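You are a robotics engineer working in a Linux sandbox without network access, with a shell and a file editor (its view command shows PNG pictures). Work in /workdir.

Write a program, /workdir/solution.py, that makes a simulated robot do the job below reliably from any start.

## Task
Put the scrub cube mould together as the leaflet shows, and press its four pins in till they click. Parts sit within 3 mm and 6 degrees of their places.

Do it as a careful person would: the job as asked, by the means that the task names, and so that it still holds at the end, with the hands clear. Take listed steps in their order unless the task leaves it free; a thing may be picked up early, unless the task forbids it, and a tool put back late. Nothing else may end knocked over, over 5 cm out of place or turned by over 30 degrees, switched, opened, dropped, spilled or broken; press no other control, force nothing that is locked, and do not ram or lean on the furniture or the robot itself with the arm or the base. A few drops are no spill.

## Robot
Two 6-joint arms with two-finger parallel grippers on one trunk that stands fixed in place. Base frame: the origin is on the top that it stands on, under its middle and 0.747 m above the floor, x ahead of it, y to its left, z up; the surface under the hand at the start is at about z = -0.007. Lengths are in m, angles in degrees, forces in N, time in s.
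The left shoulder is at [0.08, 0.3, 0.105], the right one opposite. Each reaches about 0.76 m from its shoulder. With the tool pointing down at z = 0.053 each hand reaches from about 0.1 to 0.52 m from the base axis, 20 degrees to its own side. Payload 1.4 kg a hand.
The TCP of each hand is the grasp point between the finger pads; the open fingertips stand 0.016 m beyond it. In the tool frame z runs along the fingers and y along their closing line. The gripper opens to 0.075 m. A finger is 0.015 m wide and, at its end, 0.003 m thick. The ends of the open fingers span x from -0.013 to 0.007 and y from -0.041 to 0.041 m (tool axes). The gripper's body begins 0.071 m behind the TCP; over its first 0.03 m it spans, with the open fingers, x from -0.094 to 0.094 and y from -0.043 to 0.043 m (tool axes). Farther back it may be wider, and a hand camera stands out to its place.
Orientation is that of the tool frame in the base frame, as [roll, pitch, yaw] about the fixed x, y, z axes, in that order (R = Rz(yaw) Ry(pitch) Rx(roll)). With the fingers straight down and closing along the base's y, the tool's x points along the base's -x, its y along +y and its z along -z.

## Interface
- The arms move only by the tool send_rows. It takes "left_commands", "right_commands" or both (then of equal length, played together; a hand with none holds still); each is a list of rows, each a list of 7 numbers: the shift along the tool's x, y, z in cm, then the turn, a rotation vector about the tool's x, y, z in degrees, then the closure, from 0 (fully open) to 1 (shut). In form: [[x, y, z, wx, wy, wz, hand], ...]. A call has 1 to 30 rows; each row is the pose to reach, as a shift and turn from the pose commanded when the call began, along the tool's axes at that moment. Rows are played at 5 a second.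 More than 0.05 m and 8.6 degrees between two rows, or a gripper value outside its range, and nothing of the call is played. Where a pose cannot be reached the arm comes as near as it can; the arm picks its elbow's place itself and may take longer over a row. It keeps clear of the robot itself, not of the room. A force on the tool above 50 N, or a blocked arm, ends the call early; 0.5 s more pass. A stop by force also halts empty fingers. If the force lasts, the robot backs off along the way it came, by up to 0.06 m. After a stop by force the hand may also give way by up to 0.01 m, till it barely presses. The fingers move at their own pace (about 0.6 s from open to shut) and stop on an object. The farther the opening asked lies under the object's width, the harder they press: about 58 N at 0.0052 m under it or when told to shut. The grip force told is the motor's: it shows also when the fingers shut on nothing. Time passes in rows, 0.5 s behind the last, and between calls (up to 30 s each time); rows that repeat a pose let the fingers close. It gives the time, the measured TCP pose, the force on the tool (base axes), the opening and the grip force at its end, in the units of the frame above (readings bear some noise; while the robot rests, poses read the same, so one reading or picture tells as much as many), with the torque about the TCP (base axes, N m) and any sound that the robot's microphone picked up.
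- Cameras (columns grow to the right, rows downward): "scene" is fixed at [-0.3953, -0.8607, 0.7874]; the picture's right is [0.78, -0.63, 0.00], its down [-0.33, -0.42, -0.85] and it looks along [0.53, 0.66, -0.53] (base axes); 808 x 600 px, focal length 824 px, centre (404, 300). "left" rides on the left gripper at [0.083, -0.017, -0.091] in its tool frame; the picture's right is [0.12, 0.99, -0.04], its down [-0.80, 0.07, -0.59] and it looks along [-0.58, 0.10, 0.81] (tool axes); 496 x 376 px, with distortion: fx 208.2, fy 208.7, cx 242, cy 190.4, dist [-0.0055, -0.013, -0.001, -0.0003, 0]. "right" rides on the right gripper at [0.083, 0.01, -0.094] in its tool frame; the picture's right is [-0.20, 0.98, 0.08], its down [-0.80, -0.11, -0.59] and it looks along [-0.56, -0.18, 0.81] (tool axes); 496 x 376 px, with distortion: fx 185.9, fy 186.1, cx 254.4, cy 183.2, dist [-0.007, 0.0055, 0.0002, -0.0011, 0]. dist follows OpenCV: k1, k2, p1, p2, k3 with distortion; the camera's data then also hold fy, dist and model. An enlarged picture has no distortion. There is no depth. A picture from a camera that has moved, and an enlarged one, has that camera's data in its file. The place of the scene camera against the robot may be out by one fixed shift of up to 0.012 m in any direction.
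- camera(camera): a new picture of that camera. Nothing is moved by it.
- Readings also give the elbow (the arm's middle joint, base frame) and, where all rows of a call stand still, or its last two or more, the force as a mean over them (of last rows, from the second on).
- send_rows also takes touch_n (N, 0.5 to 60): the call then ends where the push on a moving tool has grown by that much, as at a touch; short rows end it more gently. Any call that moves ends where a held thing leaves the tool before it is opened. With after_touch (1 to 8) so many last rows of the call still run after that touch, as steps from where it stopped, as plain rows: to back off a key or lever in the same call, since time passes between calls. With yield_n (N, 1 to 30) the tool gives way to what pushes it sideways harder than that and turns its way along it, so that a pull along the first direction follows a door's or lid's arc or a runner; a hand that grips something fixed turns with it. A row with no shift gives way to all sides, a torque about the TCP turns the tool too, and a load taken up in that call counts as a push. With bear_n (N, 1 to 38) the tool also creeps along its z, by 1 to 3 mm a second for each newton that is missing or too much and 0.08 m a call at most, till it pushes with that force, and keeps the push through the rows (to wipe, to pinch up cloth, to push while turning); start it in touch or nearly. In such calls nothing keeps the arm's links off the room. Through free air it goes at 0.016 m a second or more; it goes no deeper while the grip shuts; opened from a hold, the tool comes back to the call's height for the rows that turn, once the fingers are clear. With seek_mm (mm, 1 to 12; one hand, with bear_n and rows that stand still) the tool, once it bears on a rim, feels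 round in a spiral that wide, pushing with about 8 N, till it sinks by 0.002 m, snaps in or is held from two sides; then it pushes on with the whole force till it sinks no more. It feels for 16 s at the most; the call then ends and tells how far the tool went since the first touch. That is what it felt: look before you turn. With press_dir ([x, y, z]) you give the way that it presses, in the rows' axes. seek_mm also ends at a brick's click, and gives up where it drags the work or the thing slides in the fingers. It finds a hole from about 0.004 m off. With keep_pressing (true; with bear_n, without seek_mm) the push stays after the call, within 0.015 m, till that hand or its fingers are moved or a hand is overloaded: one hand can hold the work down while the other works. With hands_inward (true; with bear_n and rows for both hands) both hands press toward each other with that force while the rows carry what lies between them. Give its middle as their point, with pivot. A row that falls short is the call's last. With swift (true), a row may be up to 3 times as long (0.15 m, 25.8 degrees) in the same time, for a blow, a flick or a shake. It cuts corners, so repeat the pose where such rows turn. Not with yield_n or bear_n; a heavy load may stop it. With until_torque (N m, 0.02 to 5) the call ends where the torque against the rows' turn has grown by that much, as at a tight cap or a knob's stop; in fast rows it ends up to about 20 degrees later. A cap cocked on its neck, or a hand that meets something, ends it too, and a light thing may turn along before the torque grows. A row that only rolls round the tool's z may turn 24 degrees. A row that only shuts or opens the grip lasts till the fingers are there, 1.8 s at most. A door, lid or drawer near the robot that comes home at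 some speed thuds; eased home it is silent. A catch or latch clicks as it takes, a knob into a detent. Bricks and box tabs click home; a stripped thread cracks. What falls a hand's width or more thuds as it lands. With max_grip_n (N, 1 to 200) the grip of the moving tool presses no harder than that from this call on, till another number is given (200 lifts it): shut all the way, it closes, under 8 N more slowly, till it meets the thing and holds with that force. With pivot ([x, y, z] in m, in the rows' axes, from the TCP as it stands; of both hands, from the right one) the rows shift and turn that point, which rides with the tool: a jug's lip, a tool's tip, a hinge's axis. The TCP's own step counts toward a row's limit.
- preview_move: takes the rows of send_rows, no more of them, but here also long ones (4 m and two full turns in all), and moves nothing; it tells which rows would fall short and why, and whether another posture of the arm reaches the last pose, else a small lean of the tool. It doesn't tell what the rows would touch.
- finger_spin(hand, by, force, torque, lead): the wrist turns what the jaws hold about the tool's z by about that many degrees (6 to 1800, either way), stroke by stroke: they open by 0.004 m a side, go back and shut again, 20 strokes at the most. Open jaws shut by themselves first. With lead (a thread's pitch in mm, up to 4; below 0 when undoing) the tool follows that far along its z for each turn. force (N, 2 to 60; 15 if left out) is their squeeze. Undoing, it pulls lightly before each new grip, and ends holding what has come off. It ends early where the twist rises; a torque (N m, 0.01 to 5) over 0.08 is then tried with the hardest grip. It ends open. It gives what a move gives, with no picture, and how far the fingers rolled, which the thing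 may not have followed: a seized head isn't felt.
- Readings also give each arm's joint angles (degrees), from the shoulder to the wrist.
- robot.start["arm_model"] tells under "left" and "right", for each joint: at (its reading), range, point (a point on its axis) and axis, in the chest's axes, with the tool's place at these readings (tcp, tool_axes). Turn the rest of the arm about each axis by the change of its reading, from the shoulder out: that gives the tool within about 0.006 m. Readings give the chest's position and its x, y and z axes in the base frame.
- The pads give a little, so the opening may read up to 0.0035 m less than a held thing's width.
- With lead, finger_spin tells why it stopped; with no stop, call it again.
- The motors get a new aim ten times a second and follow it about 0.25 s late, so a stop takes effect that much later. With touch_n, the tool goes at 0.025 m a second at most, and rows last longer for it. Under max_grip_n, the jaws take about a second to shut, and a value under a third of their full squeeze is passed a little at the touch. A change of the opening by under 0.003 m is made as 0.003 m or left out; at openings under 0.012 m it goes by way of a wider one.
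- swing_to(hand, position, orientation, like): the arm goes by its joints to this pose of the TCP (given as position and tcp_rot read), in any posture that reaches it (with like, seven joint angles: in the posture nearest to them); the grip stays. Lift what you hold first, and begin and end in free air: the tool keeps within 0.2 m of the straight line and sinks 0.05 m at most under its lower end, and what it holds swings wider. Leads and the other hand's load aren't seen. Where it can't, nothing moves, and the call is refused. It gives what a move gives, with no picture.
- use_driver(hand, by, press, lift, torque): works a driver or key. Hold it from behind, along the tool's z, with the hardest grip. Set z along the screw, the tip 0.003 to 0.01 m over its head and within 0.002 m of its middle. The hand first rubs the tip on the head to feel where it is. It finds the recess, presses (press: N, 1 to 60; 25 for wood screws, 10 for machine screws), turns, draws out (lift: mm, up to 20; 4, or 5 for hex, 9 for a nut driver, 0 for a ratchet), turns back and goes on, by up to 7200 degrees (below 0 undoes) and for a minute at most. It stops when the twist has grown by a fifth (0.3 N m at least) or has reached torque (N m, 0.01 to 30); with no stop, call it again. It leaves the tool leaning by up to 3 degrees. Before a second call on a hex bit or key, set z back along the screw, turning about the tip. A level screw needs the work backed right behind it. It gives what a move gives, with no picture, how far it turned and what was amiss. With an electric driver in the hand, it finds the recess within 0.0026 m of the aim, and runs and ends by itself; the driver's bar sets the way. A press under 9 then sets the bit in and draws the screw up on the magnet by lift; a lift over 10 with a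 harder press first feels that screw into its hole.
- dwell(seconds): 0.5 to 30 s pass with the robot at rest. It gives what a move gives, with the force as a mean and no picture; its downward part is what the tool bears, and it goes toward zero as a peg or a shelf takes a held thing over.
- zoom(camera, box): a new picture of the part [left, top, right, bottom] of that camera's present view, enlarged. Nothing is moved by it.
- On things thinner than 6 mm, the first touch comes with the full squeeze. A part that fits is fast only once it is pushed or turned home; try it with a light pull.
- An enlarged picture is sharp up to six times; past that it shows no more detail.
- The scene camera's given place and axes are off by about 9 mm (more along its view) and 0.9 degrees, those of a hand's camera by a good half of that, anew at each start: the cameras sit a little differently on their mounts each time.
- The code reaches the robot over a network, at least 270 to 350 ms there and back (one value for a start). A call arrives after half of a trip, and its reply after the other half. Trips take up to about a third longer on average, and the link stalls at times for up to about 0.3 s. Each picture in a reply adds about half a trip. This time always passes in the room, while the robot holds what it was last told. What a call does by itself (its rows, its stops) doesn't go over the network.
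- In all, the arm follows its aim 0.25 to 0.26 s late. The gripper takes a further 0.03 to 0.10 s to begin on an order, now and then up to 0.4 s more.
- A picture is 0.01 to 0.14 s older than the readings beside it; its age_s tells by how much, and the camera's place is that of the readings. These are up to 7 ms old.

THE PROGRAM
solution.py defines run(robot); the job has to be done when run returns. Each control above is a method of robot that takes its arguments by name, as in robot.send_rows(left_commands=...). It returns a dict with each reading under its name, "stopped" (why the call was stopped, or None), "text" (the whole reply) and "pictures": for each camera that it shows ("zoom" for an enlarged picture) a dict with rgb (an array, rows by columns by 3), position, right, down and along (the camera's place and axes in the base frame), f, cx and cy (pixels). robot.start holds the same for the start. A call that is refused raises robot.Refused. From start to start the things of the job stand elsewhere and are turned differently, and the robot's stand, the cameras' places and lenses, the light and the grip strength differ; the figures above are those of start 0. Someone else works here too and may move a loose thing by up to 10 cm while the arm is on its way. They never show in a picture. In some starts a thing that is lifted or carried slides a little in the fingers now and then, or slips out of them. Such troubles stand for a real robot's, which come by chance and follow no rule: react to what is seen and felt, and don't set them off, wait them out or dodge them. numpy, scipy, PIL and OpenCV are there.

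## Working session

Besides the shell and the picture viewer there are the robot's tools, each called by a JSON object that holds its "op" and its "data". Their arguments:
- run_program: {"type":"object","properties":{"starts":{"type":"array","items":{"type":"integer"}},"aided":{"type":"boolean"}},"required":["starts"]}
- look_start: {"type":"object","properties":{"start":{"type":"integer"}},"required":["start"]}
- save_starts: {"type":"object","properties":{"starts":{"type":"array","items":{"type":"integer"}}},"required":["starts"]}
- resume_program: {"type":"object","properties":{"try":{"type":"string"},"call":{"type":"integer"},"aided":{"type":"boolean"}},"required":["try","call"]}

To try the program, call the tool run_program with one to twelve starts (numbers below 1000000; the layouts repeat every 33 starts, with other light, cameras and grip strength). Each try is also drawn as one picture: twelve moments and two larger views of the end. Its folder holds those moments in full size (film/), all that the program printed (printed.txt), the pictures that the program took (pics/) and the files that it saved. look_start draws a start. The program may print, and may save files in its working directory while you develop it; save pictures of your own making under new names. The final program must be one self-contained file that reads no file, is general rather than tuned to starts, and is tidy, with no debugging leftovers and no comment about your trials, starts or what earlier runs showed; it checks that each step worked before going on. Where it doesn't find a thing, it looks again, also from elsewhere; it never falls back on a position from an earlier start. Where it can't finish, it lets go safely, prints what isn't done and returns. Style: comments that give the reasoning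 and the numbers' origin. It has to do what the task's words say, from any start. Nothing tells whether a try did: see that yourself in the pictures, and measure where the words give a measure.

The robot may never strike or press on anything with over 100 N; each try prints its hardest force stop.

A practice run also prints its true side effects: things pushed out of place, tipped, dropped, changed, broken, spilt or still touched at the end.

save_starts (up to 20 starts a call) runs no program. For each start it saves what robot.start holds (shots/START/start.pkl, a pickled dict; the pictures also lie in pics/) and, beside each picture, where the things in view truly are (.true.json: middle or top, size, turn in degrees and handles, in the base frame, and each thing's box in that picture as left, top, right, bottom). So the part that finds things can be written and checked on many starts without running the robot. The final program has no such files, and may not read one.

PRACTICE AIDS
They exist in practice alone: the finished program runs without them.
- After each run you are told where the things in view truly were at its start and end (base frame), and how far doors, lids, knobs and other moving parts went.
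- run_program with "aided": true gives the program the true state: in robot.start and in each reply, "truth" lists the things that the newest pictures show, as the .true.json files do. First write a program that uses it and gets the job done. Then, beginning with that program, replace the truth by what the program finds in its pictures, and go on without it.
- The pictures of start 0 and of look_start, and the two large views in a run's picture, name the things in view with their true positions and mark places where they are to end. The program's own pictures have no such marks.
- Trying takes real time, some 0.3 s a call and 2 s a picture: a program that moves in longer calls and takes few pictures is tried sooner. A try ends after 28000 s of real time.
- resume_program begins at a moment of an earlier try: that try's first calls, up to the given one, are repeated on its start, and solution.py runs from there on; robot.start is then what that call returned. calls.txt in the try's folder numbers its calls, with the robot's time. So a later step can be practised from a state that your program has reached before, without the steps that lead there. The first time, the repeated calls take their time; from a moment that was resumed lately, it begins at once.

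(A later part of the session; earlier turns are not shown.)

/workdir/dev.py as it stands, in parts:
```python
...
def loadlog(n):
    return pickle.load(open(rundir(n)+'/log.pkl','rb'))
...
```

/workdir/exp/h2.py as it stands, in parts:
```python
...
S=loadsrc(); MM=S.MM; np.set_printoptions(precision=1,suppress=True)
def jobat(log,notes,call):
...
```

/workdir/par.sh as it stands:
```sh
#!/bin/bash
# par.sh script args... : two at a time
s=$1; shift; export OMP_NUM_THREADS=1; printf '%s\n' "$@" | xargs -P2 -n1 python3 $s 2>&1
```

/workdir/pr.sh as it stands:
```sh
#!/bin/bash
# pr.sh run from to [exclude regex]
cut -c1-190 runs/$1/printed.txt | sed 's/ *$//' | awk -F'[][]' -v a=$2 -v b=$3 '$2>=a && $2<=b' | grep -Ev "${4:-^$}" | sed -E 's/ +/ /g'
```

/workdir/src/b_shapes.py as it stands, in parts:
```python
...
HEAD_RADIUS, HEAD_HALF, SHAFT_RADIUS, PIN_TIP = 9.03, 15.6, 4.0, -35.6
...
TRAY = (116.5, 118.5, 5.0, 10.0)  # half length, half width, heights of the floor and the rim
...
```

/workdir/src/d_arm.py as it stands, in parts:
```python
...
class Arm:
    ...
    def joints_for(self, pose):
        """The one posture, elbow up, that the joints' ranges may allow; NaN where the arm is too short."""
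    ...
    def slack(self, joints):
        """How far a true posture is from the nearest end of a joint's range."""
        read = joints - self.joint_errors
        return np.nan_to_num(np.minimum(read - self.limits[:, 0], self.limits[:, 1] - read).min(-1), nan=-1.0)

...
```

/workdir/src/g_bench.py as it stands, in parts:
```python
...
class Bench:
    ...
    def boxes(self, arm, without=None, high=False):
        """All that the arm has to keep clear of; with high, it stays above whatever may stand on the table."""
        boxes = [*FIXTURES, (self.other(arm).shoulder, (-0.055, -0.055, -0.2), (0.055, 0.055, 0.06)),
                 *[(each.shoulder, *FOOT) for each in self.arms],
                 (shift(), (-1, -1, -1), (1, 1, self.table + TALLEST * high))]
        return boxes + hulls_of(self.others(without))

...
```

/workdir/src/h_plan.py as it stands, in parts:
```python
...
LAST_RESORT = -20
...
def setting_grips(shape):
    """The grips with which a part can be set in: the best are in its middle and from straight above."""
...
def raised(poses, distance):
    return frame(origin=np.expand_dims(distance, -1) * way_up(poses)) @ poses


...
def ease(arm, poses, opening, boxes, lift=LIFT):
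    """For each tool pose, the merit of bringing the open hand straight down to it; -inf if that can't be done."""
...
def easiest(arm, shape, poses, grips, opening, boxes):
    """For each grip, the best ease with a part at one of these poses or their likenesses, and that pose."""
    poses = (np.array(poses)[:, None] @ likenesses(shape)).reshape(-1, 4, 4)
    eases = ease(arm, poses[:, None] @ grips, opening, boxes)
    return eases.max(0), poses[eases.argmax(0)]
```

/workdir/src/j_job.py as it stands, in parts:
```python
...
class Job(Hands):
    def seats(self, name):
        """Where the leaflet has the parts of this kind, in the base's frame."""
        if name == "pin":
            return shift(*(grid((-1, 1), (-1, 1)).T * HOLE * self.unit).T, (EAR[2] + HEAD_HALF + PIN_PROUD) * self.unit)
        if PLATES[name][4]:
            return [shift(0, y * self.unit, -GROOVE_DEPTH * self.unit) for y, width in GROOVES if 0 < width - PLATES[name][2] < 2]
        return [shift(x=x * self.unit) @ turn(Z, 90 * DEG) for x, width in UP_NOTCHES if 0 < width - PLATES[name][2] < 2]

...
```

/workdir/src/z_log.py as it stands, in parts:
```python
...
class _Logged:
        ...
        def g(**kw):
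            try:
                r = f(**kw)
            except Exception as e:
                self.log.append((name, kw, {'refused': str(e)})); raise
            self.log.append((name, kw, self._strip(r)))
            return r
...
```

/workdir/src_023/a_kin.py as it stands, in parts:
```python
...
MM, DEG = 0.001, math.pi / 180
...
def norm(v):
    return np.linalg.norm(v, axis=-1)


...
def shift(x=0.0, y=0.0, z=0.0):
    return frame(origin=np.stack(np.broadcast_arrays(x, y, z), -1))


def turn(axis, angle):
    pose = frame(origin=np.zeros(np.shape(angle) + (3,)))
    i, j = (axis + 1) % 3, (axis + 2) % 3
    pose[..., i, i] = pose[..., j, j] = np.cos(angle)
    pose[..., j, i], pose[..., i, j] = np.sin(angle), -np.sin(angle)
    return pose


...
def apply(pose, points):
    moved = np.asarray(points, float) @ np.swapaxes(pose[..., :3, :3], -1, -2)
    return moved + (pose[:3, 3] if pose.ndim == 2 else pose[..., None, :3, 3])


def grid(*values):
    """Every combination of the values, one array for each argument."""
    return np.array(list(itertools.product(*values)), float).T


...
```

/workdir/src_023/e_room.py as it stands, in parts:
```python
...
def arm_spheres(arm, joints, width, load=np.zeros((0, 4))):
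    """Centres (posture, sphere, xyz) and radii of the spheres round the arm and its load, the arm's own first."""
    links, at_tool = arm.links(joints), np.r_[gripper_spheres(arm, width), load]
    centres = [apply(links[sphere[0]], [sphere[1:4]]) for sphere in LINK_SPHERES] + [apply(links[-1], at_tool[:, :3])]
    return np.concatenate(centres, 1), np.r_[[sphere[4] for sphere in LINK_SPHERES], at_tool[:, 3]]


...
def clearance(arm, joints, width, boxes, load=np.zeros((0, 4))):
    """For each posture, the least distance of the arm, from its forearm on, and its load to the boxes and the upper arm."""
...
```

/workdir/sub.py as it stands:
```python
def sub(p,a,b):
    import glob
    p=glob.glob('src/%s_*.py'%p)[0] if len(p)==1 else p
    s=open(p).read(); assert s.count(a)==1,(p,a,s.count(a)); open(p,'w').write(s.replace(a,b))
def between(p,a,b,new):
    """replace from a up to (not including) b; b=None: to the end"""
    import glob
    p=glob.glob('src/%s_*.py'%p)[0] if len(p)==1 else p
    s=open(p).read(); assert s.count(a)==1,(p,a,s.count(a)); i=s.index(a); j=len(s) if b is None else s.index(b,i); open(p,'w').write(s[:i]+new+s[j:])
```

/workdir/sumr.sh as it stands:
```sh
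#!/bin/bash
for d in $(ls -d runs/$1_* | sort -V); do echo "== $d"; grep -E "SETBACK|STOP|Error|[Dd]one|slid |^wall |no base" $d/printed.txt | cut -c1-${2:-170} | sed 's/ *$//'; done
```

{"op": "run_program", "data": {"starts": [20,1,27,29,31,6], "aided": true}}

```text
start 20: the program ran to its end; ended at 1307 s after 618 calls; force stops 0; side effects: none; picture: runs/024_start20/film.png
truly, at the start (base frame, m): side wall middle [0.322, 0.294, 0.021], turned -84.0 degrees; side wall middle [0.366, 0.299, 0.021], turned 96.0 degrees; long divider middle [0.235, 0.285, 0.021], turned -84.0 degrees; long divider middle [0.279, 0.289, 0.021], turned -84.0 degrees; end wall middle [0.385, -0.26, 0.016], turned 77.0 degrees; end wall middle [0.433, -0.27, 0.016], turned 77.0 degrees; cross divider middle [0.256, -0.231, 0.016], turned 77.0 degrees; cross divider middle [0.299, -0.24, 0.016], turned 77.0 degrees; cross divider middle [0.342, -0.25, 0.016], turned 77.0 degrees; locking pin middle [0.201, 0.383, 0.007], turned -95.0 degrees; locking pin middle [0.164, 0.298, 0.01], turned 9.0 degrees; locking pin middle [0.189, 0.254, 0.028], turned -110.0 degrees; locking pin middle [0.194, 0.204, 0.028], turned -84.0 degrees; mould end tray middle [0.345, -0.251, 0.002], turned -103.0 degrees; mould side tray middle [0.276, 0.289, 0.007], turned -84.0 degrees; mailer bundle middle [0.577, 0.473, 0.073], turned -86.0 degrees
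truly, at the end (base frame, m): side wall middle [0.226, 0.028, 0.024], turned 96.0 degrees; side wall middle [0.354, 0.041, 0.024], turned -84.0 degrees; long divider middle [0.31, 0.036, 0.024], turned -84.0 degrees; long divider middle [0.27, 0.032, 0.024], turned 96.0 degrees; end wall middle [0.299, -0.05, 0.029], turned 6.0 degrees; end wall middle [0.281, 0.119, 0.029], turned 6.0 degrees; cross divider middle [0.29, 0.035, 0.029], turned 6.0 degrees; cross divider middle [0.286, 0.075, 0.029], turned 6.0 degrees; cross divider middle [0.294, -0.006, 0.029], turned 6.0 degrees; locking pin middle [0.209, -0.059, 0.028], turned 120.0 degrees; locking pin middle [0.192, 0.109, 0.028], turned 122.0 degrees; locking pin middle [0.371, 0.127, 0.028], turned -130.0 degrees; locking pin middle [0.388, -0.042, 0.028], turned -107.0 degrees; mould side tray middle [0.276, 0.314, 0.007], turned -91.0 degrees; mould end tray middle [0.345, -0.251, 0.002], turned -103.0 degrees

start 1: the program ran to its end; ended at 602 s after 299 calls; force stops 0; side effects: none; picture: runs/024_start1/film.png
truly, at the start (base frame, m): side wall middle [0.347, 0.263, 0.023], turned -96.0 degrees; side wall middle [0.387, 0.259, 0.023], turned 84.0 degrees; long divider middle [0.267, 0.272, 0.023], turned -96.0 degrees; long divider middle [0.307, 0.267, 0.023], turned -96.0 degrees; end wall middle [0.304, -0.226, 0.019], turned 79.0 degrees; end wall middle [0.348, -0.235, 0.018], turned 79.0 degrees; cross divider middle [0.185, -0.203, 0.018], turned 79.0 degrees; cross divider middle [0.224, -0.211, 0.018], turned 79.0 degrees; cross divider middle [0.264, -0.219, 0.018], turned -101.0 degrees; locking pin middle [0.209, 0.327, 0.013], turned -53.0 degrees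; locking pin middle [0.176, 0.265, 0.005], turned -175.0 degrees; locking pin middle [0.215, 0.207, 0.029], turned -96.0 degrees; mould side tray middle [0.304, 0.268, 0.011], turned -96.0 degrees; mould end tray middle [0.268, -0.219, 0.006], turned -101.0 degrees; card pack middle [0.582, -0.296, 0.012], turned -107.0 degrees; ribbon reel middle [0.6, -0.432, 0.01], turned -45.0 degrees
truly, at the end (base frame, m): side wall middle [0.324, 0.009, 0.026], turned 84.0 degrees; side wall middle [0.207, 0.022, 0.026], turned -96.0 degrees; long divider middle [0.284, 0.013, 0.026], turned 84.0 degrees; long divider middle [0.247, 0.017, 0.026], turned 84.0 degrees; end wall middle [0.274, 0.093, 0.031], turned -6.0 degrees; end wall middle [0.257, -0.062, 0.031], turned -6.0 degrees; cross divider middle [0.185, -0.203, 0.018], turned 79.0 degrees; cross divider middle [0.221, -0.229, 0.019], turned 79.0 degrees; cross divider middle [0.264, -0.219, 0.018], turned -101.0 degrees; locking pin middle [0.209, 0.327, 0.013], turned -42.0 degrees; locking pin middle [0.176, 0.265, 0.005], turned -175.0 degrees; locking pin middle [0.215, 0.207, 0.029], turned -96.0 degrees; mould side tray middle [0.304, 0.268, 0.011], turned -96.0 degrees; mould end tray middle [0.268, -0.219, 0.006], turned -101.0 degrees
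truly, parts that move: brown carton back bottom flap turns from 90 (shut) to 0 (open) degrees: 0 at the start, 0 to 0 on the way, 0 at the end

start 27: the program ran to its end; ended at 1586 s after 683 calls; force stops 0; side effects: none; picture: runs/024_start27/film.png
truly, at the start (base frame, m): side wall middle [0.359, 0.28, 0.029], turned -95.0 degrees; side wall middle [0.404, 0.276, 0.029], turned 85.0 degrees; long divider middle [0.269, 0.287, 0.029], turned -95.0 degrees; long divider middle [0.314, 0.283, 0.029], turned -95.0 degrees; end wall middle [0.296, -0.243, 0.024], turned 86.0 degrees; end wall middle [0.346, -0.246, 0.024], turned 86.0 degrees; cross divider middle [0.177, -0.239, 0.024], turned 87.0 degrees; cross divider middle [0.205, -0.237, 0.024], turned 86.0 degrees; cross divider middle [0.25, -0.24, 0.024], turned 86.0 degrees; locking pin middle [0.204, 0.365, 0.018], turned 8.0 degrees; locking pin middle [0.239, 0.322, 0.036], turned 178.0 degrees; locking pin middle [0.157, 0.288, 0.009], turned -180.0 degrees; locking pin middle [0.212, 0.213, 0.036], turned -95.0 degrees; mould side tray middle [0.311, 0.284, 0.015], turned -95.0 degrees; mould end tray middle [0.254, -0.24, 0.01], turned -94.0 degrees; card pack middle [0.604, -0.294, 0.016], turned -102.0 degrees
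truly, at the end (base frame, m): side wall middle [0.342, 0.025, 0.032], turned 85.0 degrees; side wall middle [0.211, 0.037, 0.032], turned -95.0 degrees; long divider middle [0.298, 0.029, 0.032], turned -95.0 degrees; long divider middle [0.256, 0.033, 0.032], turned 85.0 degrees; end wall middle [0.284, 0.117, 0.038], turned -5.0 degrees; end wall middle [0.27, -0.056, 0.038], turned -5.0 degrees; cross divider middle [0.274, -0.011, 0.038], turned -5.0 degrees; cross divider middle [0.281, 0.072, 0.038], turned -5.0 degrees; cross divider middle [0.277, 0.031, 0.038], turned -5.0 degrees; locking pin middle [0.27, 0.528, 0.009], turned -146.0 degrees; locking pin middle [0.376, 0.109, 0.036], turned 177.0 degrees; locking pin middle [0.178, -0.048, 0.036], turned 45.0 degrees; locking pin middle [0.361, -0.064, 0.036], turned -17.0 degrees; mould side tray middle [0.314, 0.283, 0.015], turned -95.0 degrees; mould end tray middle [0.256, -0.24, 0.01], turned -94.0 degrees

start 29: the program ran to its end; ended at 2669 s after 1134 calls; force stops 1, the hardest at 50 N; side effects: none; picture: runs/024_start29/film.png
truly, at the start (base frame, m): side wall middle [0.361, 0.369, 0.024], turned -95.0 degrees; side wall middle [0.402, 0.365, 0.024], turned 85.0 degrees; long divider middle [0.279, 0.375, 0.024], turned -95.0 degrees; long divider middle [0.32, 0.372, 0.024], turned -95.0 degrees; end wall middle [0.308, -0.174, 0.019], turned 84.0 degrees; end wall middle [0.353, -0.178, 0.019], turned 84.0 degrees; cross divider middle [0.198, -0.159, 0.019], turned 78.0 degrees; cross divider middle [0.225, -0.165, 0.019], turned 84.0 degrees; cross divider middle [0.276, -0.152, 0.019], turned 85.0 degrees; locking pin middle [0.268, 0.435, 0.011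], turned 69.0 degrees; locking pin middle [0.251, 0.355, 0.011], turned 75.0 degrees; locking pin middle [0.228, 0.308, 0.03], turned -95.0 degrees; mould side tray middle [0.317, 0.372, 0.011], turned -95.0 degrees; ribbon reel middle [0.546, -0.297, 0.013], turned -107.0 degrees; mould end tray middle [0.27, -0.17, 0.007], turned -96.0 degrees; mould base middle [0.284, 0.119, 0.006], turned -95.0 degrees
truly, at the end (base frame, m): side wall middle [0.226, 0.12, 0.027], turned 87.0 degrees; side wall middle [0.346, 0.115, 0.027], turned -93.0 degrees; long divider middle [0.267, 0.118, 0.027], turned 87.0 degrees; long divider middle [0.305, 0.116, 0.027], turned 87.0 degrees; end wall middle [0.29, 0.196, 0.032], turned 177.0 degrees; end wall middle [0.282, 0.038, 0.032], turned -3.0 degrees; cross divider middle [0.284, 0.079, 0.032], turned 177.0 degrees; cross divider middle [0.288, 0.155, 0.032], turned 177.0 degrees; cross divider middle [0.286, 0.117, 0.032], turned -3.0 degrees; locking pin middle [0.198, 0.042, 0.03], turned 170.0 degrees; locking pin middle [-0.025, 0.434, 0.006], turned -173.0 degrees; locking pin middle [0.366, 0.035, 0.031], turned 166.0 degrees; locking pin middle [0.373, 0.193, 0.03], turned -27.0 degrees; mould side tray middle [0.316, 0.372, 0.011], turned -95.0 degrees; mould end tray middle [0.269, -0.17, 0.007], turned -96.0 degrees

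start 31: the program ran to its end; ended at 1232 s after 678 calls; force stops 0; side effects: none; picture: runs/024_start31/film.png
truly, at the start (base frame, m): side wall middle [0.351, 0.237, 0.018], turned -93.0 degrees; side wall middle [0.392, 0.235, 0.018], turned 87.0 degrees; long divider middle [0.268, 0.241, 0.018], turned -93.0 degrees; long divider middle [0.309, 0.239, 0.018], turned -93.0 degrees; end wall middle [0.328, -0.281, 0.013], turned 82.0 degrees; end wall middle [0.374, -0.288, 0.013], turned 82.0 degrees; cross divider middle [0.205, -0.263, 0.013], turned 82.0 degrees; cross divider middle [0.246, -0.269, 0.013], turned 82.0 degrees; cross divider middle [0.286, -0.275, 0.013], turned 82.0 degrees; locking pin middle [0.208, 0.416, 0.0], turned 87.0 degrees; locking pin middle [0.262, 0.385, 0.0], turned 85.0 degrees; locking pin middle [0.183, 0.26, 0.003], turned -109.0 degrees; locking pin middle [0.218, 0.172, 0.024], turned -93.0 degrees; mould end tray middle [0.29, -0.275, 0.0], turned -98.0 degrees; mould side tray middle [0.306, 0.239, 0.005], turned -93.0 degrees; card pack middle [0.588, -0.308, 0.007], turned -59.0 degrees
truly, at the end (base frame, m): side wall middle [0.221, -0.011, 0.021], turned 87.0 degrees; side wall middle [0.342, -0.017, 0.021], turned -93.0 degrees; long divider middle [0.301, -0.015, 0.021], turned -93.0 degrees; long divider middle [0.262, -0.013, 0.021], turned -93.0 degrees; end wall middle [0.285, 0.065, 0.026], turned -3.0 degrees; end wall middle [0.277, -0.094, 0.026], turned -3.0 degrees; cross divider middle [0.283, 0.024, 0.026], turned -3.0 degrees; cross divider middle [0.281, -0.014, 0.026], turned -3.0 degrees; cross divider middle [0.28, -0.052, 0.026], turned 177.0 degrees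; locking pin middle [0.193, -0.09, 0.024], turned 115.0 degrees; locking pin middle [0.37, 0.061, 0.024], turned -121.0 degrees; locking pin middle [0.201, 0.069, 0.024], turned 145.0 degrees; locking pin middle [0.362, -0.098, 0.024], turned 179.0 degrees; mould end tray middle [0.291, -0.275, 0.0], turned -98.0 degrees; mould side tray middle [0.306, 0.239, 0.005], turned -93.0 degrees

start 6: the program ran to its end; ended at 2750 s after 1008 calls; force stops 0; side effects: none; picture: runs/024_start6/film.png
truly, at the start (base frame, m): side wall middle [0.297, 0.242, 0.02], turned -85.0 degrees; side wall middle [0.337, 0.246, 0.02], turned 95.0 degrees; long divider middle [0.217, 0.235, 0.02], turned -85.0 degrees; long divider middle [0.257, 0.239, 0.02], turned -85.0 degrees; end wall middle [0.342, -0.276, 0.015], turned 95.0 degrees; end wall middle [0.387, -0.272, 0.015], turned 95.0 degrees; cross divider middle [0.221, -0.288, 0.015], turned 95.0 degrees; cross divider middle [0.261, -0.284, 0.015], turned 95.0 degrees; cross divider middle [0.301, -0.28, 0.015], turned 95.0 degrees; locking pin middle [0.194, 0.231, 0.007], turned 8.0 degrees; locking pin middle [0.138, 0.344, 0.006], turned 119.0 degrees; locking pin middle [0.135, 0.213, 0.006], turned -131.0 degrees; locking pin middle [0.178, 0.161, 0.026], turned -85.0 degrees; mould end tray middle [0.305, -0.28, 0.003], turned -85.0 degrees; mould side tray middle [0.254, 0.239, 0.007], turned -85.0 degrees; mailer bundle middle [0.572, 0.413, 0.017], turned -83.0 degrees
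truly, at the end (base frame, m): side wall middle [0.213, -0.028, 0.023], turned 95.0 degrees; side wall middle [0.331, -0.018, 0.023], turned -85.0 degrees; long divider middle [0.253, -0.025, 0.023], turned -85.0 degrees; long divider middle [0.291, -0.021, 0.023], turned -85.0 degrees; end wall middle [0.278, -0.1, 0.027], turned 5.0 degrees; end wall middle [0.266, 0.054, 0.027], turned -175.0 degrees; cross divider middle [0.275, -0.06, 0.027], turned -175.0 degrees; cross divider middle [0.272, -0.023, 0.027], turned -175.0 degrees; cross divider middle [0.269, 0.014, 0.027], turned 5.0 degrees; locking pin middle [0.222, 0.442, 0.002], turned -172.0 degrees; locking pin middle [0.183, 0.047, 0.026], turned 122.0 degrees; locking pin middle [0.347, 0.061, 0.026], turned -153.0 degrees; locking pin middle [0.36, -0.094, 0.026], turned -146.0 degrees; mould side tray middle [0.254, 0.238, 0.007], turned -85.0 degrees; mould end tray middle [0.305, -0.28, 0.003], turned -84.0 degrees
```

```bash
cd /workdir; ./sumr.sh 024 130
```

```text
== runs/024_start1
[229] slid [-14.99   0.14   4.69   0.06  -2.41   0.1 ] 0.72
[229] SETBACK the cross divider can't be set in as it is held
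[239] SETBACK the cross divider can't be set in as it is held
[245] SETBACK the cross divider can't be set in as it is held
[251] SETBACK the cross divider can't be set in as it is held
[257] SETBACK the cross divider can't be set in as it is held
[263] SETBACK the cross divider can't be set in as it is held
[269] SETBACK the cross divider can't be set in as it is held
[275] SETBACK the cross divider can't be set in as it is held
[281] SETBACK the cross divider can't be set in as it is held
[287] SETBACK the cross divider can't be set in as it is held
Not done, as the cross divider can't be set in as it is held. Not in place: 3 x cross divider, 4 x pin.
wall 1032 cpu 55 calls 300
== runs/024_start6
[61] slid [ 3.   -0.32  1.79 -0.04 -0.73  0.22] 0.71
Not done, as the part is handled again and again to no end. Not in place: 1 x pin.
wall 5848 cpu 2245 calls 1009
== runs/024_start20
[500] STOP None ['right hand out of reach, approached as far as the arm can: row 3 (row 3: the arm would meet the other arm; short
[500] SETBACK the right arm was stopped: out of reach
[504] SETBACK it found no way there; nothing moved
Done: the mould is together and its four pins are home.
wall 2174 cpu 188 calls 619
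== runs/024_start27
[188] slid [-4.56  0.17  1.05  0.01 -1.34  0.12] 0.55
[224] slid [-1.39 -0.05  0.13 -0.09 -0.35 -0.1 ] 0.81
[283] slid [ 1.13 -0.06 -3.09 -0.02 -1.92 -0.15] 0.93
[510] slid [-9.27 -0.09 -5.92  0.   19.35 -0.01] 0.52
[510] SETBACK the pin can't be set in as it is held
[519] slid [  2.49   0.01   7.21   0.05 -13.48   0.19] 0.55
[524] slid [-9.49  0.01 -2.1   0.01 16.18  0.01] 0.56
[538] STOP stopped in row 9 (left hand): the arm was blocked; the commanded pose is now the measured one ["left joints allow a tur
[548] SETBACK the pin isn't where it was
[563] STOP stopped in row 6 (left hand): the arm was blocked; the commanded pose is now the measured one ["left joints allow a tur
[563] SETBACK the left arm was stopped: stopped in row 6 (left hand): the arm was blocked; the commanded pose is now the measured
[578] STOP stopped in row 8 (left hand): the arm was blocked; the commanded pose is now the measured one ["left joints allow a tur
[578] SETBACK the left arm was stopped: stopped in row 8 (left hand): the arm was blocked; the commanded pose is now the measured
[593] STOP stopped in row 5 (left hand): the arm was blocked; the commanded pose is now the measured one ["left joints allow a tur
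[593] SETBACK the left arm was stopped: stopped in row 5 (left hand): the arm was blocked; the commanded pose is now the measured
[613] STOP stopped in row 7 (left hand): the arm was blocked (forearm on something outside); the commanded pose is now the measure
[613] SETBACK the left arm was stopped: stopped in row 7 (left hand): the arm was blocked (forearm on something outside); the comm
[619] STOP stopped in row 3 (left hand): the arm was blocked; the commanded pose is now the measured one ["left joints allow a tur
[629] STOP stopped in row 8 (left hand): the arm was blocked; the commanded pose is now the measured one ["left joints allow a tur
[629] SETBACK the left arm was stopped: stopped in row 8 (left hand): the arm was blocked; the commanded pose is now the measured
[649] STOP stopped in row 5 (left hand): the arm was blocked (forearm on something outside); the commanded pose is now the measure
[649] SETBACK the left arm was stopped: stopped in row 5 (left hand): the arm was blocked (forearm on something outside); the comm
[655] STOP stopped in row 4 (left hand): the arm was blocked; the commanded pose is now the measured one ["left joints allow a tur
[665] STOP stopped in row 14 (left hand): the arm was blocked; the commanded pose is now the measured one ["left joints allow a tu
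[665] SETBACK the left arm was stopped: stopped in row 14 (left hand): the arm was blocked; the commanded pose is now the measured
[680] STOP stopped in row 5 (left hand): the arm was blocked; the commanded pose is now the measured one ["left joints allow a tur
[680] SETBACK the left arm was stopped: stopped in row 5 (left hand): the arm was blocked; the commanded pose is now the measured
Not done, as the left arm was stopped: stopped in row 5 (left hand): the arm was blocked; the commanded pose is now the measured o
wall 2805 cpu 393 calls 684
== runs/024_start29
[42] no base
[593] STOP stopped in row 2 (right hand): the force on the tool passed its limit at 50 N (the readings are from after the stop); t
[593] SETBACK the right arm was stopped: stopped in row 2 (right hand): the force on the tool passed its limit at 50 N (the readin
[653] SETBACK no pin is to be seen
[703] SETBACK no pin is to be seen
[759] SETBACK no pin is to be seen
[810] SETBACK no pin is to be seen
[871] SETBACK no pin is to be seen
[918] SETBACK no pin is to be seen
[970] SETBACK no pin is to be seen
[1025] SETBACK no pin is to be seen
[1078] SETBACK no pin is to be seen
[1132] SETBACK no pin is to be seen
Not done, as no pin is to be seen. Not in place: 1 x pin.
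wall 3845 cpu 165 calls 1135
== runs/024_start31
[9] no base
[153] slid [-0.12 -0.05  0.02  0.13  4.98  0.06] 0.84
[161] slid [-1.54  0.2   1.9   0.02  1.03  0.09] 0.70
[169] slid [-1.73  0.18  1.27  0.02  1.04  0.11] 0.71
[244] slid [0.15 0.02 0.39 0.12 4.81 0.05] 0.80
[637] slid [ 1.32 -0.09  1.64  0.02  2.39 -0.04] 0.94
Done: the mould is together and its four pins are home.
wall 2410 cpu 186 calls 679
```

```bash
cd /workdir && ./pr.sh 024_start1 205 240 "steer|mould"; echo; ./pr.sh 024_start6 400 1010 "steer|mould|held|refit|push|rises|  at" | cut -c1-150 | head -90
```

```text
[206] held [-0.93 -0.05 -0.58 -0. -0.24 0.12] 0.66
[206] DELIVER -1.8
[208] held [-0.71 -0. -1.5 -0.04 0. 0.1 ] 0.86
[210] held [-0.7 -0.04 -1.61 -0.04 -0.01 0.16] 0.83
[212] held [-0.67 0.02 -1.29 -0.08 0.19 0.05] 0.77
[214] held [-0.64 -0. -1.52 0.01 0.17 0.07] 0.89
[214] at [ 0.71 -0.5 -0.28 0.72 -0.21 0.62] [0.2 1.2 5.4]
[219] rises end wall [0.41 0.75] 0.85
[219] MOVE cross divider right -2.5 [ 228.47 -209.33 -0.22] lean 20 w 4 [0. 0.] [37.69 -0. -0. ] [-0.34 -0. -0.94]
[221] refit [-12.09 -40.74 -0.84 -0.06 -0.19 0.15] 0.88
[223] refit [ 3.53 22.3 -0.13 -0. -0.02 -0.15] 0.57
[226] straddle over 24 away 0.0 [ 1.45 0.73 -1.1 ] [-0.1 0.1 1.6]
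[227] gripped 3.0 [ 0.86 0.15 -1.79 0.28 0.18 0.07]
[229] held [ 1.48 0.05 1.24 0.05 -0.38 0.15] 0.35
[229] slid [-14.99 0.14 4.69 0.06 -2.41 0.1 ] 0.72
[229] DELIVER -inf
[229] SETBACK the cross divider can't be set in as it is held
[238] plate end wall [258.08 -62.97 12. ] 173.2 score 0.99 share 0.66
[238] plate end wall [277.33 92.86 10.83] 173.1 score 0.55 share 0.65
[239] held [-0.67 0.12 0.03 0.08 0.98 0.02] 0.86
[239] DELIVER -inf
[239] SETBACK the cross divider can't be set in as it is held

[419] MOVE pin left -19.6 [131.4 355.92 3.3 ] lean 66 w 17 [0. 0.] [-77.96 -82.63 33.28] [ 0.56 -0. -0.83]
[427] straddle over 22 away 0.0 [0.96 1.05 0.51] [0.2 1.4 4.7]
[429] gripped 15.699999999999998 [-1.11 0.93 0.6 0.57 0.36 -0.52]
[431] DELIVER -17.2
[454] deeper [-0.42 0.55 -1.7 ] [ 0.5 -2.9 6.4]
[478] MOVE pin left -10.7 [120.06 214.41 3.97] lean 90 w 17 [0. 0.] [-437.92 76.26 -4.99] [-0.16 0.17 -0.97]
[484] straddle over 21 away 0.0 [ 0.33 -0.37 -0.71] [ 2. -1.7 2.7]
[485] gripped 15.8 [ 1.55 -0.7 -1.07 -0.29 0.44 0.26]
[487] DELIVER -inf
[487] LAY -8.8 [290.82 421.62 2.57] [-0.58 0.82 0. ]
[491] laid [-0.07 0.84 -1.46] [-0.6 -1.1 2.9]
[494] MOVE pin left -6.9 [290.82 421.62 2.57] lean 58 w 17 [0. 0.] [-77.96 82.63 33.28] [ 0.53 -0. -0.85]
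[501] straddle over 22 away 0.0 [-0.71 0.16 2.16] [-1.2 1.3 3.4]
[502] gripped 15.699999999999998 [-2.58 -1.79 1.73 -0.5 0.21 -0.06]
[504] DELIVER -2.0
[521] deeper [-2.38 -0.29 -3.21] [-0.1 2. 8.4]
[544] SHOVE pin left -27.2 [188.72 225.35 4.95] [207.65 168.42 4.95] [-0.26 0. -0.97]
[550] straddle over 12 away -2.5 [-0.9 0.9 -1.44] [-1.4 -1.6 1.5]
[552] shoved [-4.69 2.75 -0.24] [-2.6 1.9 0.3]
[561] pin [205.62 220.13 4.44] [-0.08 -1. -0.01] [0.87 0.67] [0.89 0.68] miss 0.2
[561] MOVE pin left -24.4 [205.62 220.13 4.44] lean 90 w 17 [0. 0.] [-429.9 -22.55 -8.56] [-0.01 -0. -1. ]
[567] straddle over 20 away 0.0 [-0.07 -0.5 -0.9 ] [ 0.1 -0.1 0.8]
[568] gripped 15.6 [-1.57 -0.43 -1.11 -0.31 0.11 0.03]
[570] DELIVER -inf
[570] LAY -21.9 [207.9 408.18 2.57] [-0.99 0.17 0. ]
[574] laid [ 0.86 0.65 -0.43] [1.7 0.5 5.7]
[577] SHOVE pin left -17.8 [207.9 408.18 2.57] [237.47 403.14 2.57] [ 0. 0. -1.]
[583] straddle over 12 away 0.0 [ 0.61 -0.33 -2.7 ] [0.3 0. 1.3]
[585] shoved [-3.41 -1.28 -1.56] [-2.4 -0.2 -0.8]
[593] pin [224.07 407.54 0.89] [-1. -0. -0.01] [0.95 0.64] [1.13 0.64] miss 0.4
[593] SHOVE pin left -19.5 [224.07 407.54 0.89] [254.07 407.56 0.89] [ 0. 0. -1.]
[599] straddle over 12 away 0.0 [-0.41 0.16 -1.96] [1.8 0.1 2.7]
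[600] shoved [-5.85 0.19 -1.27] [-3.8 1.7 2.8]
[608] pin [237.04 410.72 0.89] [-1. -0.09 -0.01] [0.65 0.94] [0.65 1.13] miss 0.0
[608] SHOVE pin left -19.5 [237.04 410.72 0.89] [207.15 408.13 0.89] [ 0. 0. -1.]
[614] straddle over 12 away 0.0 [-0.09 0.56 -0.94] [ 0.3 -0.6 0.7]
[615] shoved [ 1.01 1.06 -0.89] [-2.5 -1.6 0.4]
[624] pin [218.56 408.77 0.89] [-0.99 -0.12 -0.01] [0.64 0.93] [0.64 1.11] miss 0.3
[624] SHOVE pin left -19.5 [218.56 408.77 0.89] [188.78 405.09 0.89] [ 0. 0. -1.]
[631] straddle over 12 away 0.0 [ 1.33 -0.03 -1.52] [-1.3 0.6 1.8]
[633] shoved [ 2.06 1.53 -0. ] [3.3 0.1 1.4]
[641] pin [202.29 405.96 0.89] [-0.99 -0.16 -0.01] [0.94 0.63] [1.15 0.63] miss 0.2
[641] SHOVE pin left -19.5 [202.29 405.96 0.89] [231.9 410.79 0.89] [ 0. 0. -1.]
[647] straddle over 12 away 0.0 [-0.15 0.39 -2.88] [1.8 3.4 1.6]
[649] shoved [-3.41 -0.04 -0.77] [-6.2 -0.6 -1.4]
[657] pin [214.95 419.36 0.89] [-0.93 -0.37 -0.02] [0.93 0.64] [1.13 0.64] miss 0.2
[657] SHOVE pin left -19.6 [214.95 419.36 0.89] [242.77 430.59 0.89] [ 0. 0. -1.]
[663] straddle over 12 away 0.0 [ 0.09 1.01 -1.66] [1.4 0.7 2. ]
[664] shoved [-1.41 -0.41 -1.28] [-2.4 -0.5 -0.3]
[673] pin [222.92 438.6 0.89] [-0.82 -0.57 -0.02] [0.95 0.64] [1.14 0.64] miss 0.0
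[673] SHOVE pin left -19.6 [222.92 438.6 0.89] [198.25 421.54 0.89] [ 0. 0. -1.]
[680] straddle over 12 away 0.0 [ 1.67 1.13 -1.37] [0. 0.6 2.3]
[682] shoved [ 0.47 1.78 -0.68] [4.9 1.4 0.4]
[691] pin [209.29 425.26 0.89] [-0.72 -0.7 -0.02] [0.94 0.65] [1.15 0.65] miss 0.1
[691] SHOVE pin left -19.6 [209.29 425.26 0.89] [230.78 446.19 0.89] [ 0. 0. -1.]
[696] straddle over 12 away 0.0 [ 0.3 -0.33 -2.03] [-0.4 0.7 1.5]
[697] shoved [-2.8 -2.77 -1.39] [-2.4 -1.6 0.1]
[706] pin [213.83 442.69 0.89] [-0.57 -0.82 -0.02] [0.94 0.64] [1.17 0.64] miss 0.0
[706] SHOVE pin left -19.6 [213.83 442.69 0.89] [196.64 418.11 0.89] [ 0. 0. -1.]
[711] straddle over 12 away 0.0 [-0.43 0.36 -1.15] [-0.1 0. 0.7]
[712] shoved [-0.64 0.91 -1.7 ] [1.7 1.8 1.2]
[721] pin [205.09 424.48 0.89] [-0.45 -0.89 -0.03] [0.95 0.65] [1.17 0.65] miss 0.1
[721] SHOVE pin left -19.6 [205.09 424.48 0.89] [191.5 397.73 0.89] [ 0. 0. -1.]
[727] straddle over 12 away 0.0 [-0.45 1.48 -1.7 ] [3.3 2. 1.1]
[729] shoved [ 1.61 1.06 -1.52] [-0.7 1.7 -0.1]
[738] pin [201.28 411.44 0.89] [-0.2 -0.98 -0.02] [0.65 0.95] [0.65 1.15] miss 0.3
[738] SHOVE pin left -19.6 [201.28 411.44 0.89] [195.31 382.04 0.89] [ 0. 0. -1.]
[743] straddle over 12 away 0.0 [ 0.58 0.26 -3.02] [-0.5 0.6 1.7]
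[745] shoved [ 2.18 1.2 -1.08] [-1.3 0.7 0.1]
[754] pin [201.26 401.18 0.89] [ 0.04 -1. -0.03] [0.64 0.94] [0.64 1.15] miss 0.3
[754] SHOVE pin left -19.6 [201.26 401.18 0.89] [200.01 431.15 0.89] [ 0. 0. -1.]
[761] straddle over 12 away 0.0 [ 2.02 0.79 -1.47] [-0.3 -0.8 0.9]
[763] shoved [-2.32 -1.15 -1.39] [-2.6 -3.8 0.2]
[774] pin [206.67 413.75 0.89] [-0.13 -0.99 -0.02] [0.93 0.64] [1.14 0.64] miss 0.3
[774] SHOVE pin left -19.6 [206.67 413.75 0.89] [202.72 384.01 0.89] [ 0. 0. -1.]
[779] straddle over 12 away 0.0 [ 0.03 -0.25 -2.3 ] [-0.2 -0.2 1. ]
[780] shoved [ 2.32 1.21 -1.59] [1.2 1.9 0.3]
[788] pin [209.73 397.62 0.89] [ 0.01 -1. -0.02] [0.58 0.86] [0.58 1.07] miss 0.0
[788] SHOVE pin left -19.6 [209.73 397.62 0.89] [209.97 367.62 0.89] [ 0. 0. -1.]
[794] straddle over 12 away 0.0 [ 1.58 1.56 -2.04] [-0.7 0.2 1.8]
[796] shoved [ 1.97 1.01 -0.57] [ 3.6 4.7 -0.2]
[805] pin [211.42 389.22 0.89] [ 0.22 -0.98 -0.02] [0.65 0.95] [0.65 1.16] miss 0.3
[805] SHOVE pin left -19.6 [211.42 389.22 0.89] [204.81 418.49 0.89] [ 0. 0. -1.]
[812] straddle over 12 away 0.0 [ 0.97 1.05 -2.78] [-1.2 0.4 1. ]
[814] shoved [ 0.02 -0.83 -1.35] [ 1. -0.2 0.7]
[823] pin [206.38 412.28 0.89] [ 0.22 -0.97 -0.02] [0.6 0.94] [0.6 1.15] miss 0.6
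[823] SHOVE pin left -19.6 [206.38 412.28 0.89] [213.01 383.02 0.89] [ 0. 0. -1.]
[828] straddle over 12 away 0.0 [ 0.45 1.24 -1.49] [0.1 0. 0.5]
[830] shoved [ 1.22 1.28 -1.96] [ 2.1 2. -0.3]
[839] pin [208.23 406.68 0.89] [ 0.48 -0.88 -0.03] [0.93 0.61] [1.15 0.61] miss 0.3
```

```bash
cd /workdir && cat > exp/s5.py <<'E'
import sys,time; sys.path.insert(0,'exp')
from h2 import *
np.set_printoptions(precision=0,linewidth=200); S.dbg=lambda *a:None; DEG=S.DEG
def why(job,a,tool,opening,without=None):
    j=a.joints_for(S.raised(tool,.0025)); c,r=S.arm_spheres(a,j[None],opening); c=c[0]; out=[]
    for bi,(pose,lo,hi) in enumerate(job.boxes(a,without)):
        loc=S.apply(S.inv(pose),c); be=np.maximum(lo-loc,loc-hi); d=S.norm(np.maximum(be,0))+np.minimum(be.max(1),0)-r; d[:5]=1; k=d.argmin()
        out.append((d[k],lo,hi,S.apply(S.inv(tool),c[k])))
    d,lo,hi,p=min(out,key=lambda o:o[0])
    return 'j %s slack %.0f %.0f room %.1f (%.1f) %s %s tool %s'%(j/DEG,a.slack(j)/DEG,a.slack(a.joints_for(S.raised(tool,.05)))/DEG,d/MM,S.clearance(a,j[None],opening,[])[0]/MM,np.array(lo)/MM,np.array(hi)/MM,p/MM)
if __name__=='__main__':
  for arg in sys.argv[1:]:
    run,call=arg.split(':'); log,notes=loadlog('runs/'+run); job=jobat(log,notes,int(call)); sh=job.shapes['pin']; g=S.setting_grips(sh)
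    lean=np.arctan2(g.poses[:,0,2],-g.poses[:,2,2])/DEG; print('scale',job.unit/MM, job.base[:3,3]/MM)
    job.built=[p for p in job.built if p.shape.name!='pin']
    for seat in job.seats('pin'):
        for a in job.arms:
            a.failures=[]; e,P=S.easiest(a,sh,[job.base@seat],g.poses,g.opening,job.boxes(a)); e2=np.where(abs(lean)>52,e,-np.inf); k=e2.argmax()
            print((job.base@seat)[:2,3]/MM,a.hand[0],' '.join('%.0f:%.0f'%(l,v) for l,v in zip(lean,np.maximum(*e.reshape(2,-1))) if v>-99 and abs(l)>44))
            if e2[k]>-99: print('      ',why(job,a,P[k]@g.poses[k],g.opening))
E
python3 exp/s5.py 024_start6:577
```

```text
scale 0.9347791036397328 [269. -20.  10.]
[180.  50.] l -66:-4 -62:-3 -58:-2 -54:-2 -50:-1 -46:-1 46:-28 50:-39
       j [  39.    7.  121.   61.   36. -101.] slack 17 15 room 4.5 (30.0) [-70.  -5.   0.] [70.  5. 34.] tool [ 3. 16.  8.]
[180.  50.] r -66:-38 -62:-4 -58:-3 -54:-3 -50:-3 -46:-3
       j [ 78.  -8. 142.  -6. 108.  14.] slack 32 40 room 2.1 (30.0) [-70.  -5.   0.] [70.  5. 34.] tool [  3. -16.  14.]
[344.  65.] l -66:-21 -62:-1 -58:-1 -54:-1 -50:-1 -46:-1 46:-4 50:-26 54:-28 58:-27 62:-35
       j [ 46.  -7. 142.  -7. 106.  12.] slack 33 41 room 5.8 (30.0) [-92.  -5.   0.] [92.  5. 43.] tool [  3. -16.   5.]
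[344.  65.] r -62:-15 -58:-0 -54:-0 -50:-0 -46:-0 46:-23 50:-26 54:-28
       j [ 68.  34.  85.  49. 147.  76.] slack 29 29 room 6.5 (30.0) [-92.  -5.   0.] [92.  5. 43.] tool [  2. -17.   2.]
[ 194. -106.] l -66:-18 -62:-17 -58:-15 -54:-13 -50:-3 -46:-3
       j [ 77.   5. 130.  -7. 107.  13.] slack 45 52 room -0.1 (30.0) [-70.  -5.   0.] [70.  5. 34.] tool [ 3. 16. 14.]
[ 194. -106.] r -66:-39 -62:-0 -58:-0 -54:-0 -50:-0 -46:-0 46:-28 50:-29 54:-31 58:-32 62:-33 66:-40
       j [ 85. -42. 163.  16. 139.  39.] slack 12 22 room 5.3 (30.0) [-1000. -1000. -1000.] [1000. 1000.   -6.] tool [ 81.  19. -96.]
[359. -91.] l -66:-19 -62:-4 -58:-4 -54:-3 -50:-0 -46:-0 46:-4 50:-8 54:-39
       j [ 66.  42.  70.  55. 143.  74.] slack 33 22 room 2.1 (30.0) [-92.  -5.   0.] [92.  5. 43.] tool [ 77. -19. -97.]
[359. -91.] r -62:-2 -58:-1 -54:-1 -50:-1 -46:-1 46:-28 50:-28 54:-28 58:-32 62:-33
       j [ 35. -10. 145.  -9.  89.  -0.] slack 29 37 room 5.8 (30.0) [-92.  -5.   0.] [92.  5. 43.] tool [ 3. 16.  5.]
```

```bash
cd /workdir && python3 - <<'E'
from sub import *
between('j','''        arm, shape, boxes = self.arms[0], self.shapes["pin"], self.boxes(self.arms[0], without)''','''        axes = apply(lies''','''        shape, boxes = self.shapes["pin"], self.boxes(self.arms[0], without)
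        x, y, yaw = grid((-178, -81, 0, 81), (-18, 24, 67), np.arange(0, 360, 15) * DEG)
        on_tray = np.abs(x) < TRAY[0]
        lies = (self.tray[0].pose @ shift(x * self.unit, y * self.unit, (TRAY[2] * on_tray + HEAD_RADIUS) * self.unit) @ turn(Z, yaw)
                @ turn(Y, 90 * DEG) @ shift(z=-(PIN_TIP + HEAD_HALF) / 2 * self.unit))
        grips, merits = setting_grips(shape), np.full(len(lies), float(LAST_RESORT))
        for arm in self.arms:
            puts = grips.merits + easiest(arm, shape, seats, grips.poses, grips.opening, boxes)[0]
            slanting = np.isfinite(puts) & (grips.poses[:, Z, Z] > -0.72)
            tools = lies[:, None, None] @ turn(Z, np.array([[0], [math.pi]])) @ grips.poses[slanting]
            merits = np.maximum(merits, (ease(arm, tools, grips.opening, boxes) + puts[slanting]).max((1, 2), initial=-np.inf))
''')
E
cat > exp/s6.py <<'E'
from s5 import *
for arg in sys.argv[1:]:
    run,call=arg.split(':'); log,notes=loadlog('runs/'+run); job=jobat(log,notes,int(call)); job.loose=[]
    job.built=[p for p in job.built if p.shape.name!='pin']; o=[]
    for a in job.arms: a.failures=[]
    for seat in job.seats('pin'):
        L,m=job.lies([job.base@seat]); k=m.argmax(); o.append('%s %.0f(%d) %s'%((job.base@seat)[:2,3]/MM,m[k],(m>-14).sum(),L[k][:2,3]/MM))
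    print(run,' | '.join(o))
E
./par.sh exp/s6.py 024_start6:577 024_start20:600 024_start27:600 024_start29:600 024_start31:600; ./pr.sh 024_start27 440 585 "steer|mould|refit|push|rises|  plate" | cut -c1-170
```

```text
024_start20 [192. 108.] -5(16) [275. 480.] | [372. 126.] -6(14) [275. 480.] | [209. -62.] -8(15) [275. 480.] | [389. -44.] -5(16) [275. 480.]
024_start6 [180.  50.] -8(22) [291. 422.] | [344.  65.] -7(24) [291. 422.] | [ 194. -106.] -7(1) [309. 172.] | [359. -91.] -9(24) [309. 172.]
024_start27 [197. 127.] -5(14) [393. 477.] | [382. 111.] -5(12) [346. 478.] | [182. -49.] -8(12) [346. 478.] | [368. -64.] -5(14) [346. 478.]
024_start29 [211. 200.] -6(9) [314. 545.] | [380. 193.] -7(8) [314. 545.] | [204.  41.] -6(8) [314. 545.] | [373.  34.] -6(8) [314. 545.]
024_start31 [202.  72.] -6(10) [291. 421.] | [373.  63.] -8(7) [291. 421.] | [194. -89.] -7(8) [357. 161.] | [365. -98.] -6(10) [291. 421.]
[447] MOVE pin left -12.0 [158.46 300.89 5.32] lean 58 w 19 [0. 0.] [ 87.98 -93.25 37.55] [ 0.53 -0. -0.85]
[452] straddle over 23 away 0.0 [-0.28 -0.33 2.01] [0.2 4.2 6.3]
[453] gripped 17.6 [ 0.22 -0.75 2.07 -0.15 0.15 -0.06]
[455] held [-0.22 0.14 0.93 -0.05 0.62 0.14] 0.95
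[455] DELIVER -1.7
[459] held [-0.2 0.18 0.93 0.01 0.87 -0.1 ] 0.87
[462] held [-0.21 0.11 1.04 -0.02 0.25 0.04] 0.86
[465] held [-0.17 0.11 0.98 -0. 0.32 -0.02] 0.89
[468] held [-0.09 0.12 0.86 0.02 0.36 -0.11] 0.87
[471] held [-0.13 0.09 0.9 0.02 0.41 -0.09] 0.86
[474] held [ 0.09 0.01 0.93 0.01 -1.77 -0.03] 0.90
[474] at [ 2.32 -0.57 -1.93] [-2.8 4.9 7.1]
[499] MOVE pin left -16.4 [205.7 377.88 13.59] lean 110 w 8 [3. 0.] [-451.64 77.67 -10.3 ] [-0.33 -0.17 -0.93]
[507] straddle over 16 away 0.9 [-0.97 0.5 -1.94] [-0.6 0.1 3.7]
[508] gripped 7.199999999999999 [-1.23 0.94 -2.04 0.32 0.22 0.18]
[510] held [ 0.16 -0.88 4.67 0.09 -1.61 0.1 ] 0.32
[510] slid [-9.27 -0.09 -5.92 0. 19.35 -0.01] 0.52
[510] DELIVER -inf
[510] SETBACK the pin can't be set in as it is held
[519] held [-4.34 -0.84 2.29 0.05 -2.81 0.15] 0.41
[519] slid [ 2.49 0.01 7.21 0.05 -13.48 0.19] 0.55
[519] DELIVER -inf
[519] LAY -8.1 [317.81 467.46 3.33] [ 0.65 -0.76 0. ]
[524] held [ 0.48 -0.08 1.05 0.02 1.01 0.03] 0.33
[524] slid [-9.49 0.01 -2.1 0.01 16.18 0.01] 0.56
[526] laid [-0.09 -0.49 9.88] [-2.8 -0.4 8.1]
[538] STOP stopped in row 9 (left hand): the arm was blocked; the commanded pose is now the measured one ["left joints allow a turn about the tool's z of: [220.0, -20.0]"
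[545] pin [313.65 472.83 1.43] [ 0.64 -0.77 -0. ] [0.89 0.65] [1.1 0.67] miss 0.2
[545] MOVE pin left -6.5 [313.65 472.83 1.43] lean 62 w 19 [0. 0.] [-87.98 -93.25 37.55] [ 0.47 -0. -0.88]
[548] SETBACK the pin isn't where it was
[562] pin [275.67 524.48 4.25] [ 0.57 -0.82 -0.02] [0.9 0.64] [1.09 0.65] miss 0.2
[562] MOVE pin left -3.6 [275.67 524.48 4.25] lean 58 w 19 [0. 0.] [-87.98 -93.25 37.55] [ 0.55 -0. -0.84]
[563] STOP stopped in row 6 (left hand): the arm was blocked; the commanded pose is now the measured one ["left joints allow a turn about the tool's z of: [210.0, -30.0]"
[563] SETBACK the left arm was stopped: stopped in row 6 (left hand): the arm was blocked; the commanded pose is now the measured one
[577] pin [275.96 524.21 3.35] [ 0.56 -0.83 -0.02] [0.91 0.64] [1.1 0.65] miss 0.2
[577] MOVE pin left -16.5 [275.96 524.21 3.35] lean 58 w 19 [0. 0.] [-87.98 -93.25 37.55] [ 0.55 -0. -0.84]
[578] STOP stopped in row 8 (left hand): the arm was blocked; the commanded pose is now the measured one ["left joints allow a turn about the tool's z of: [210.0, -40.0]"
[578] SETBACK the left arm was stopped: stopped in row 8 (left hand): the arm was blocked; the commanded pose is now the measured one
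```

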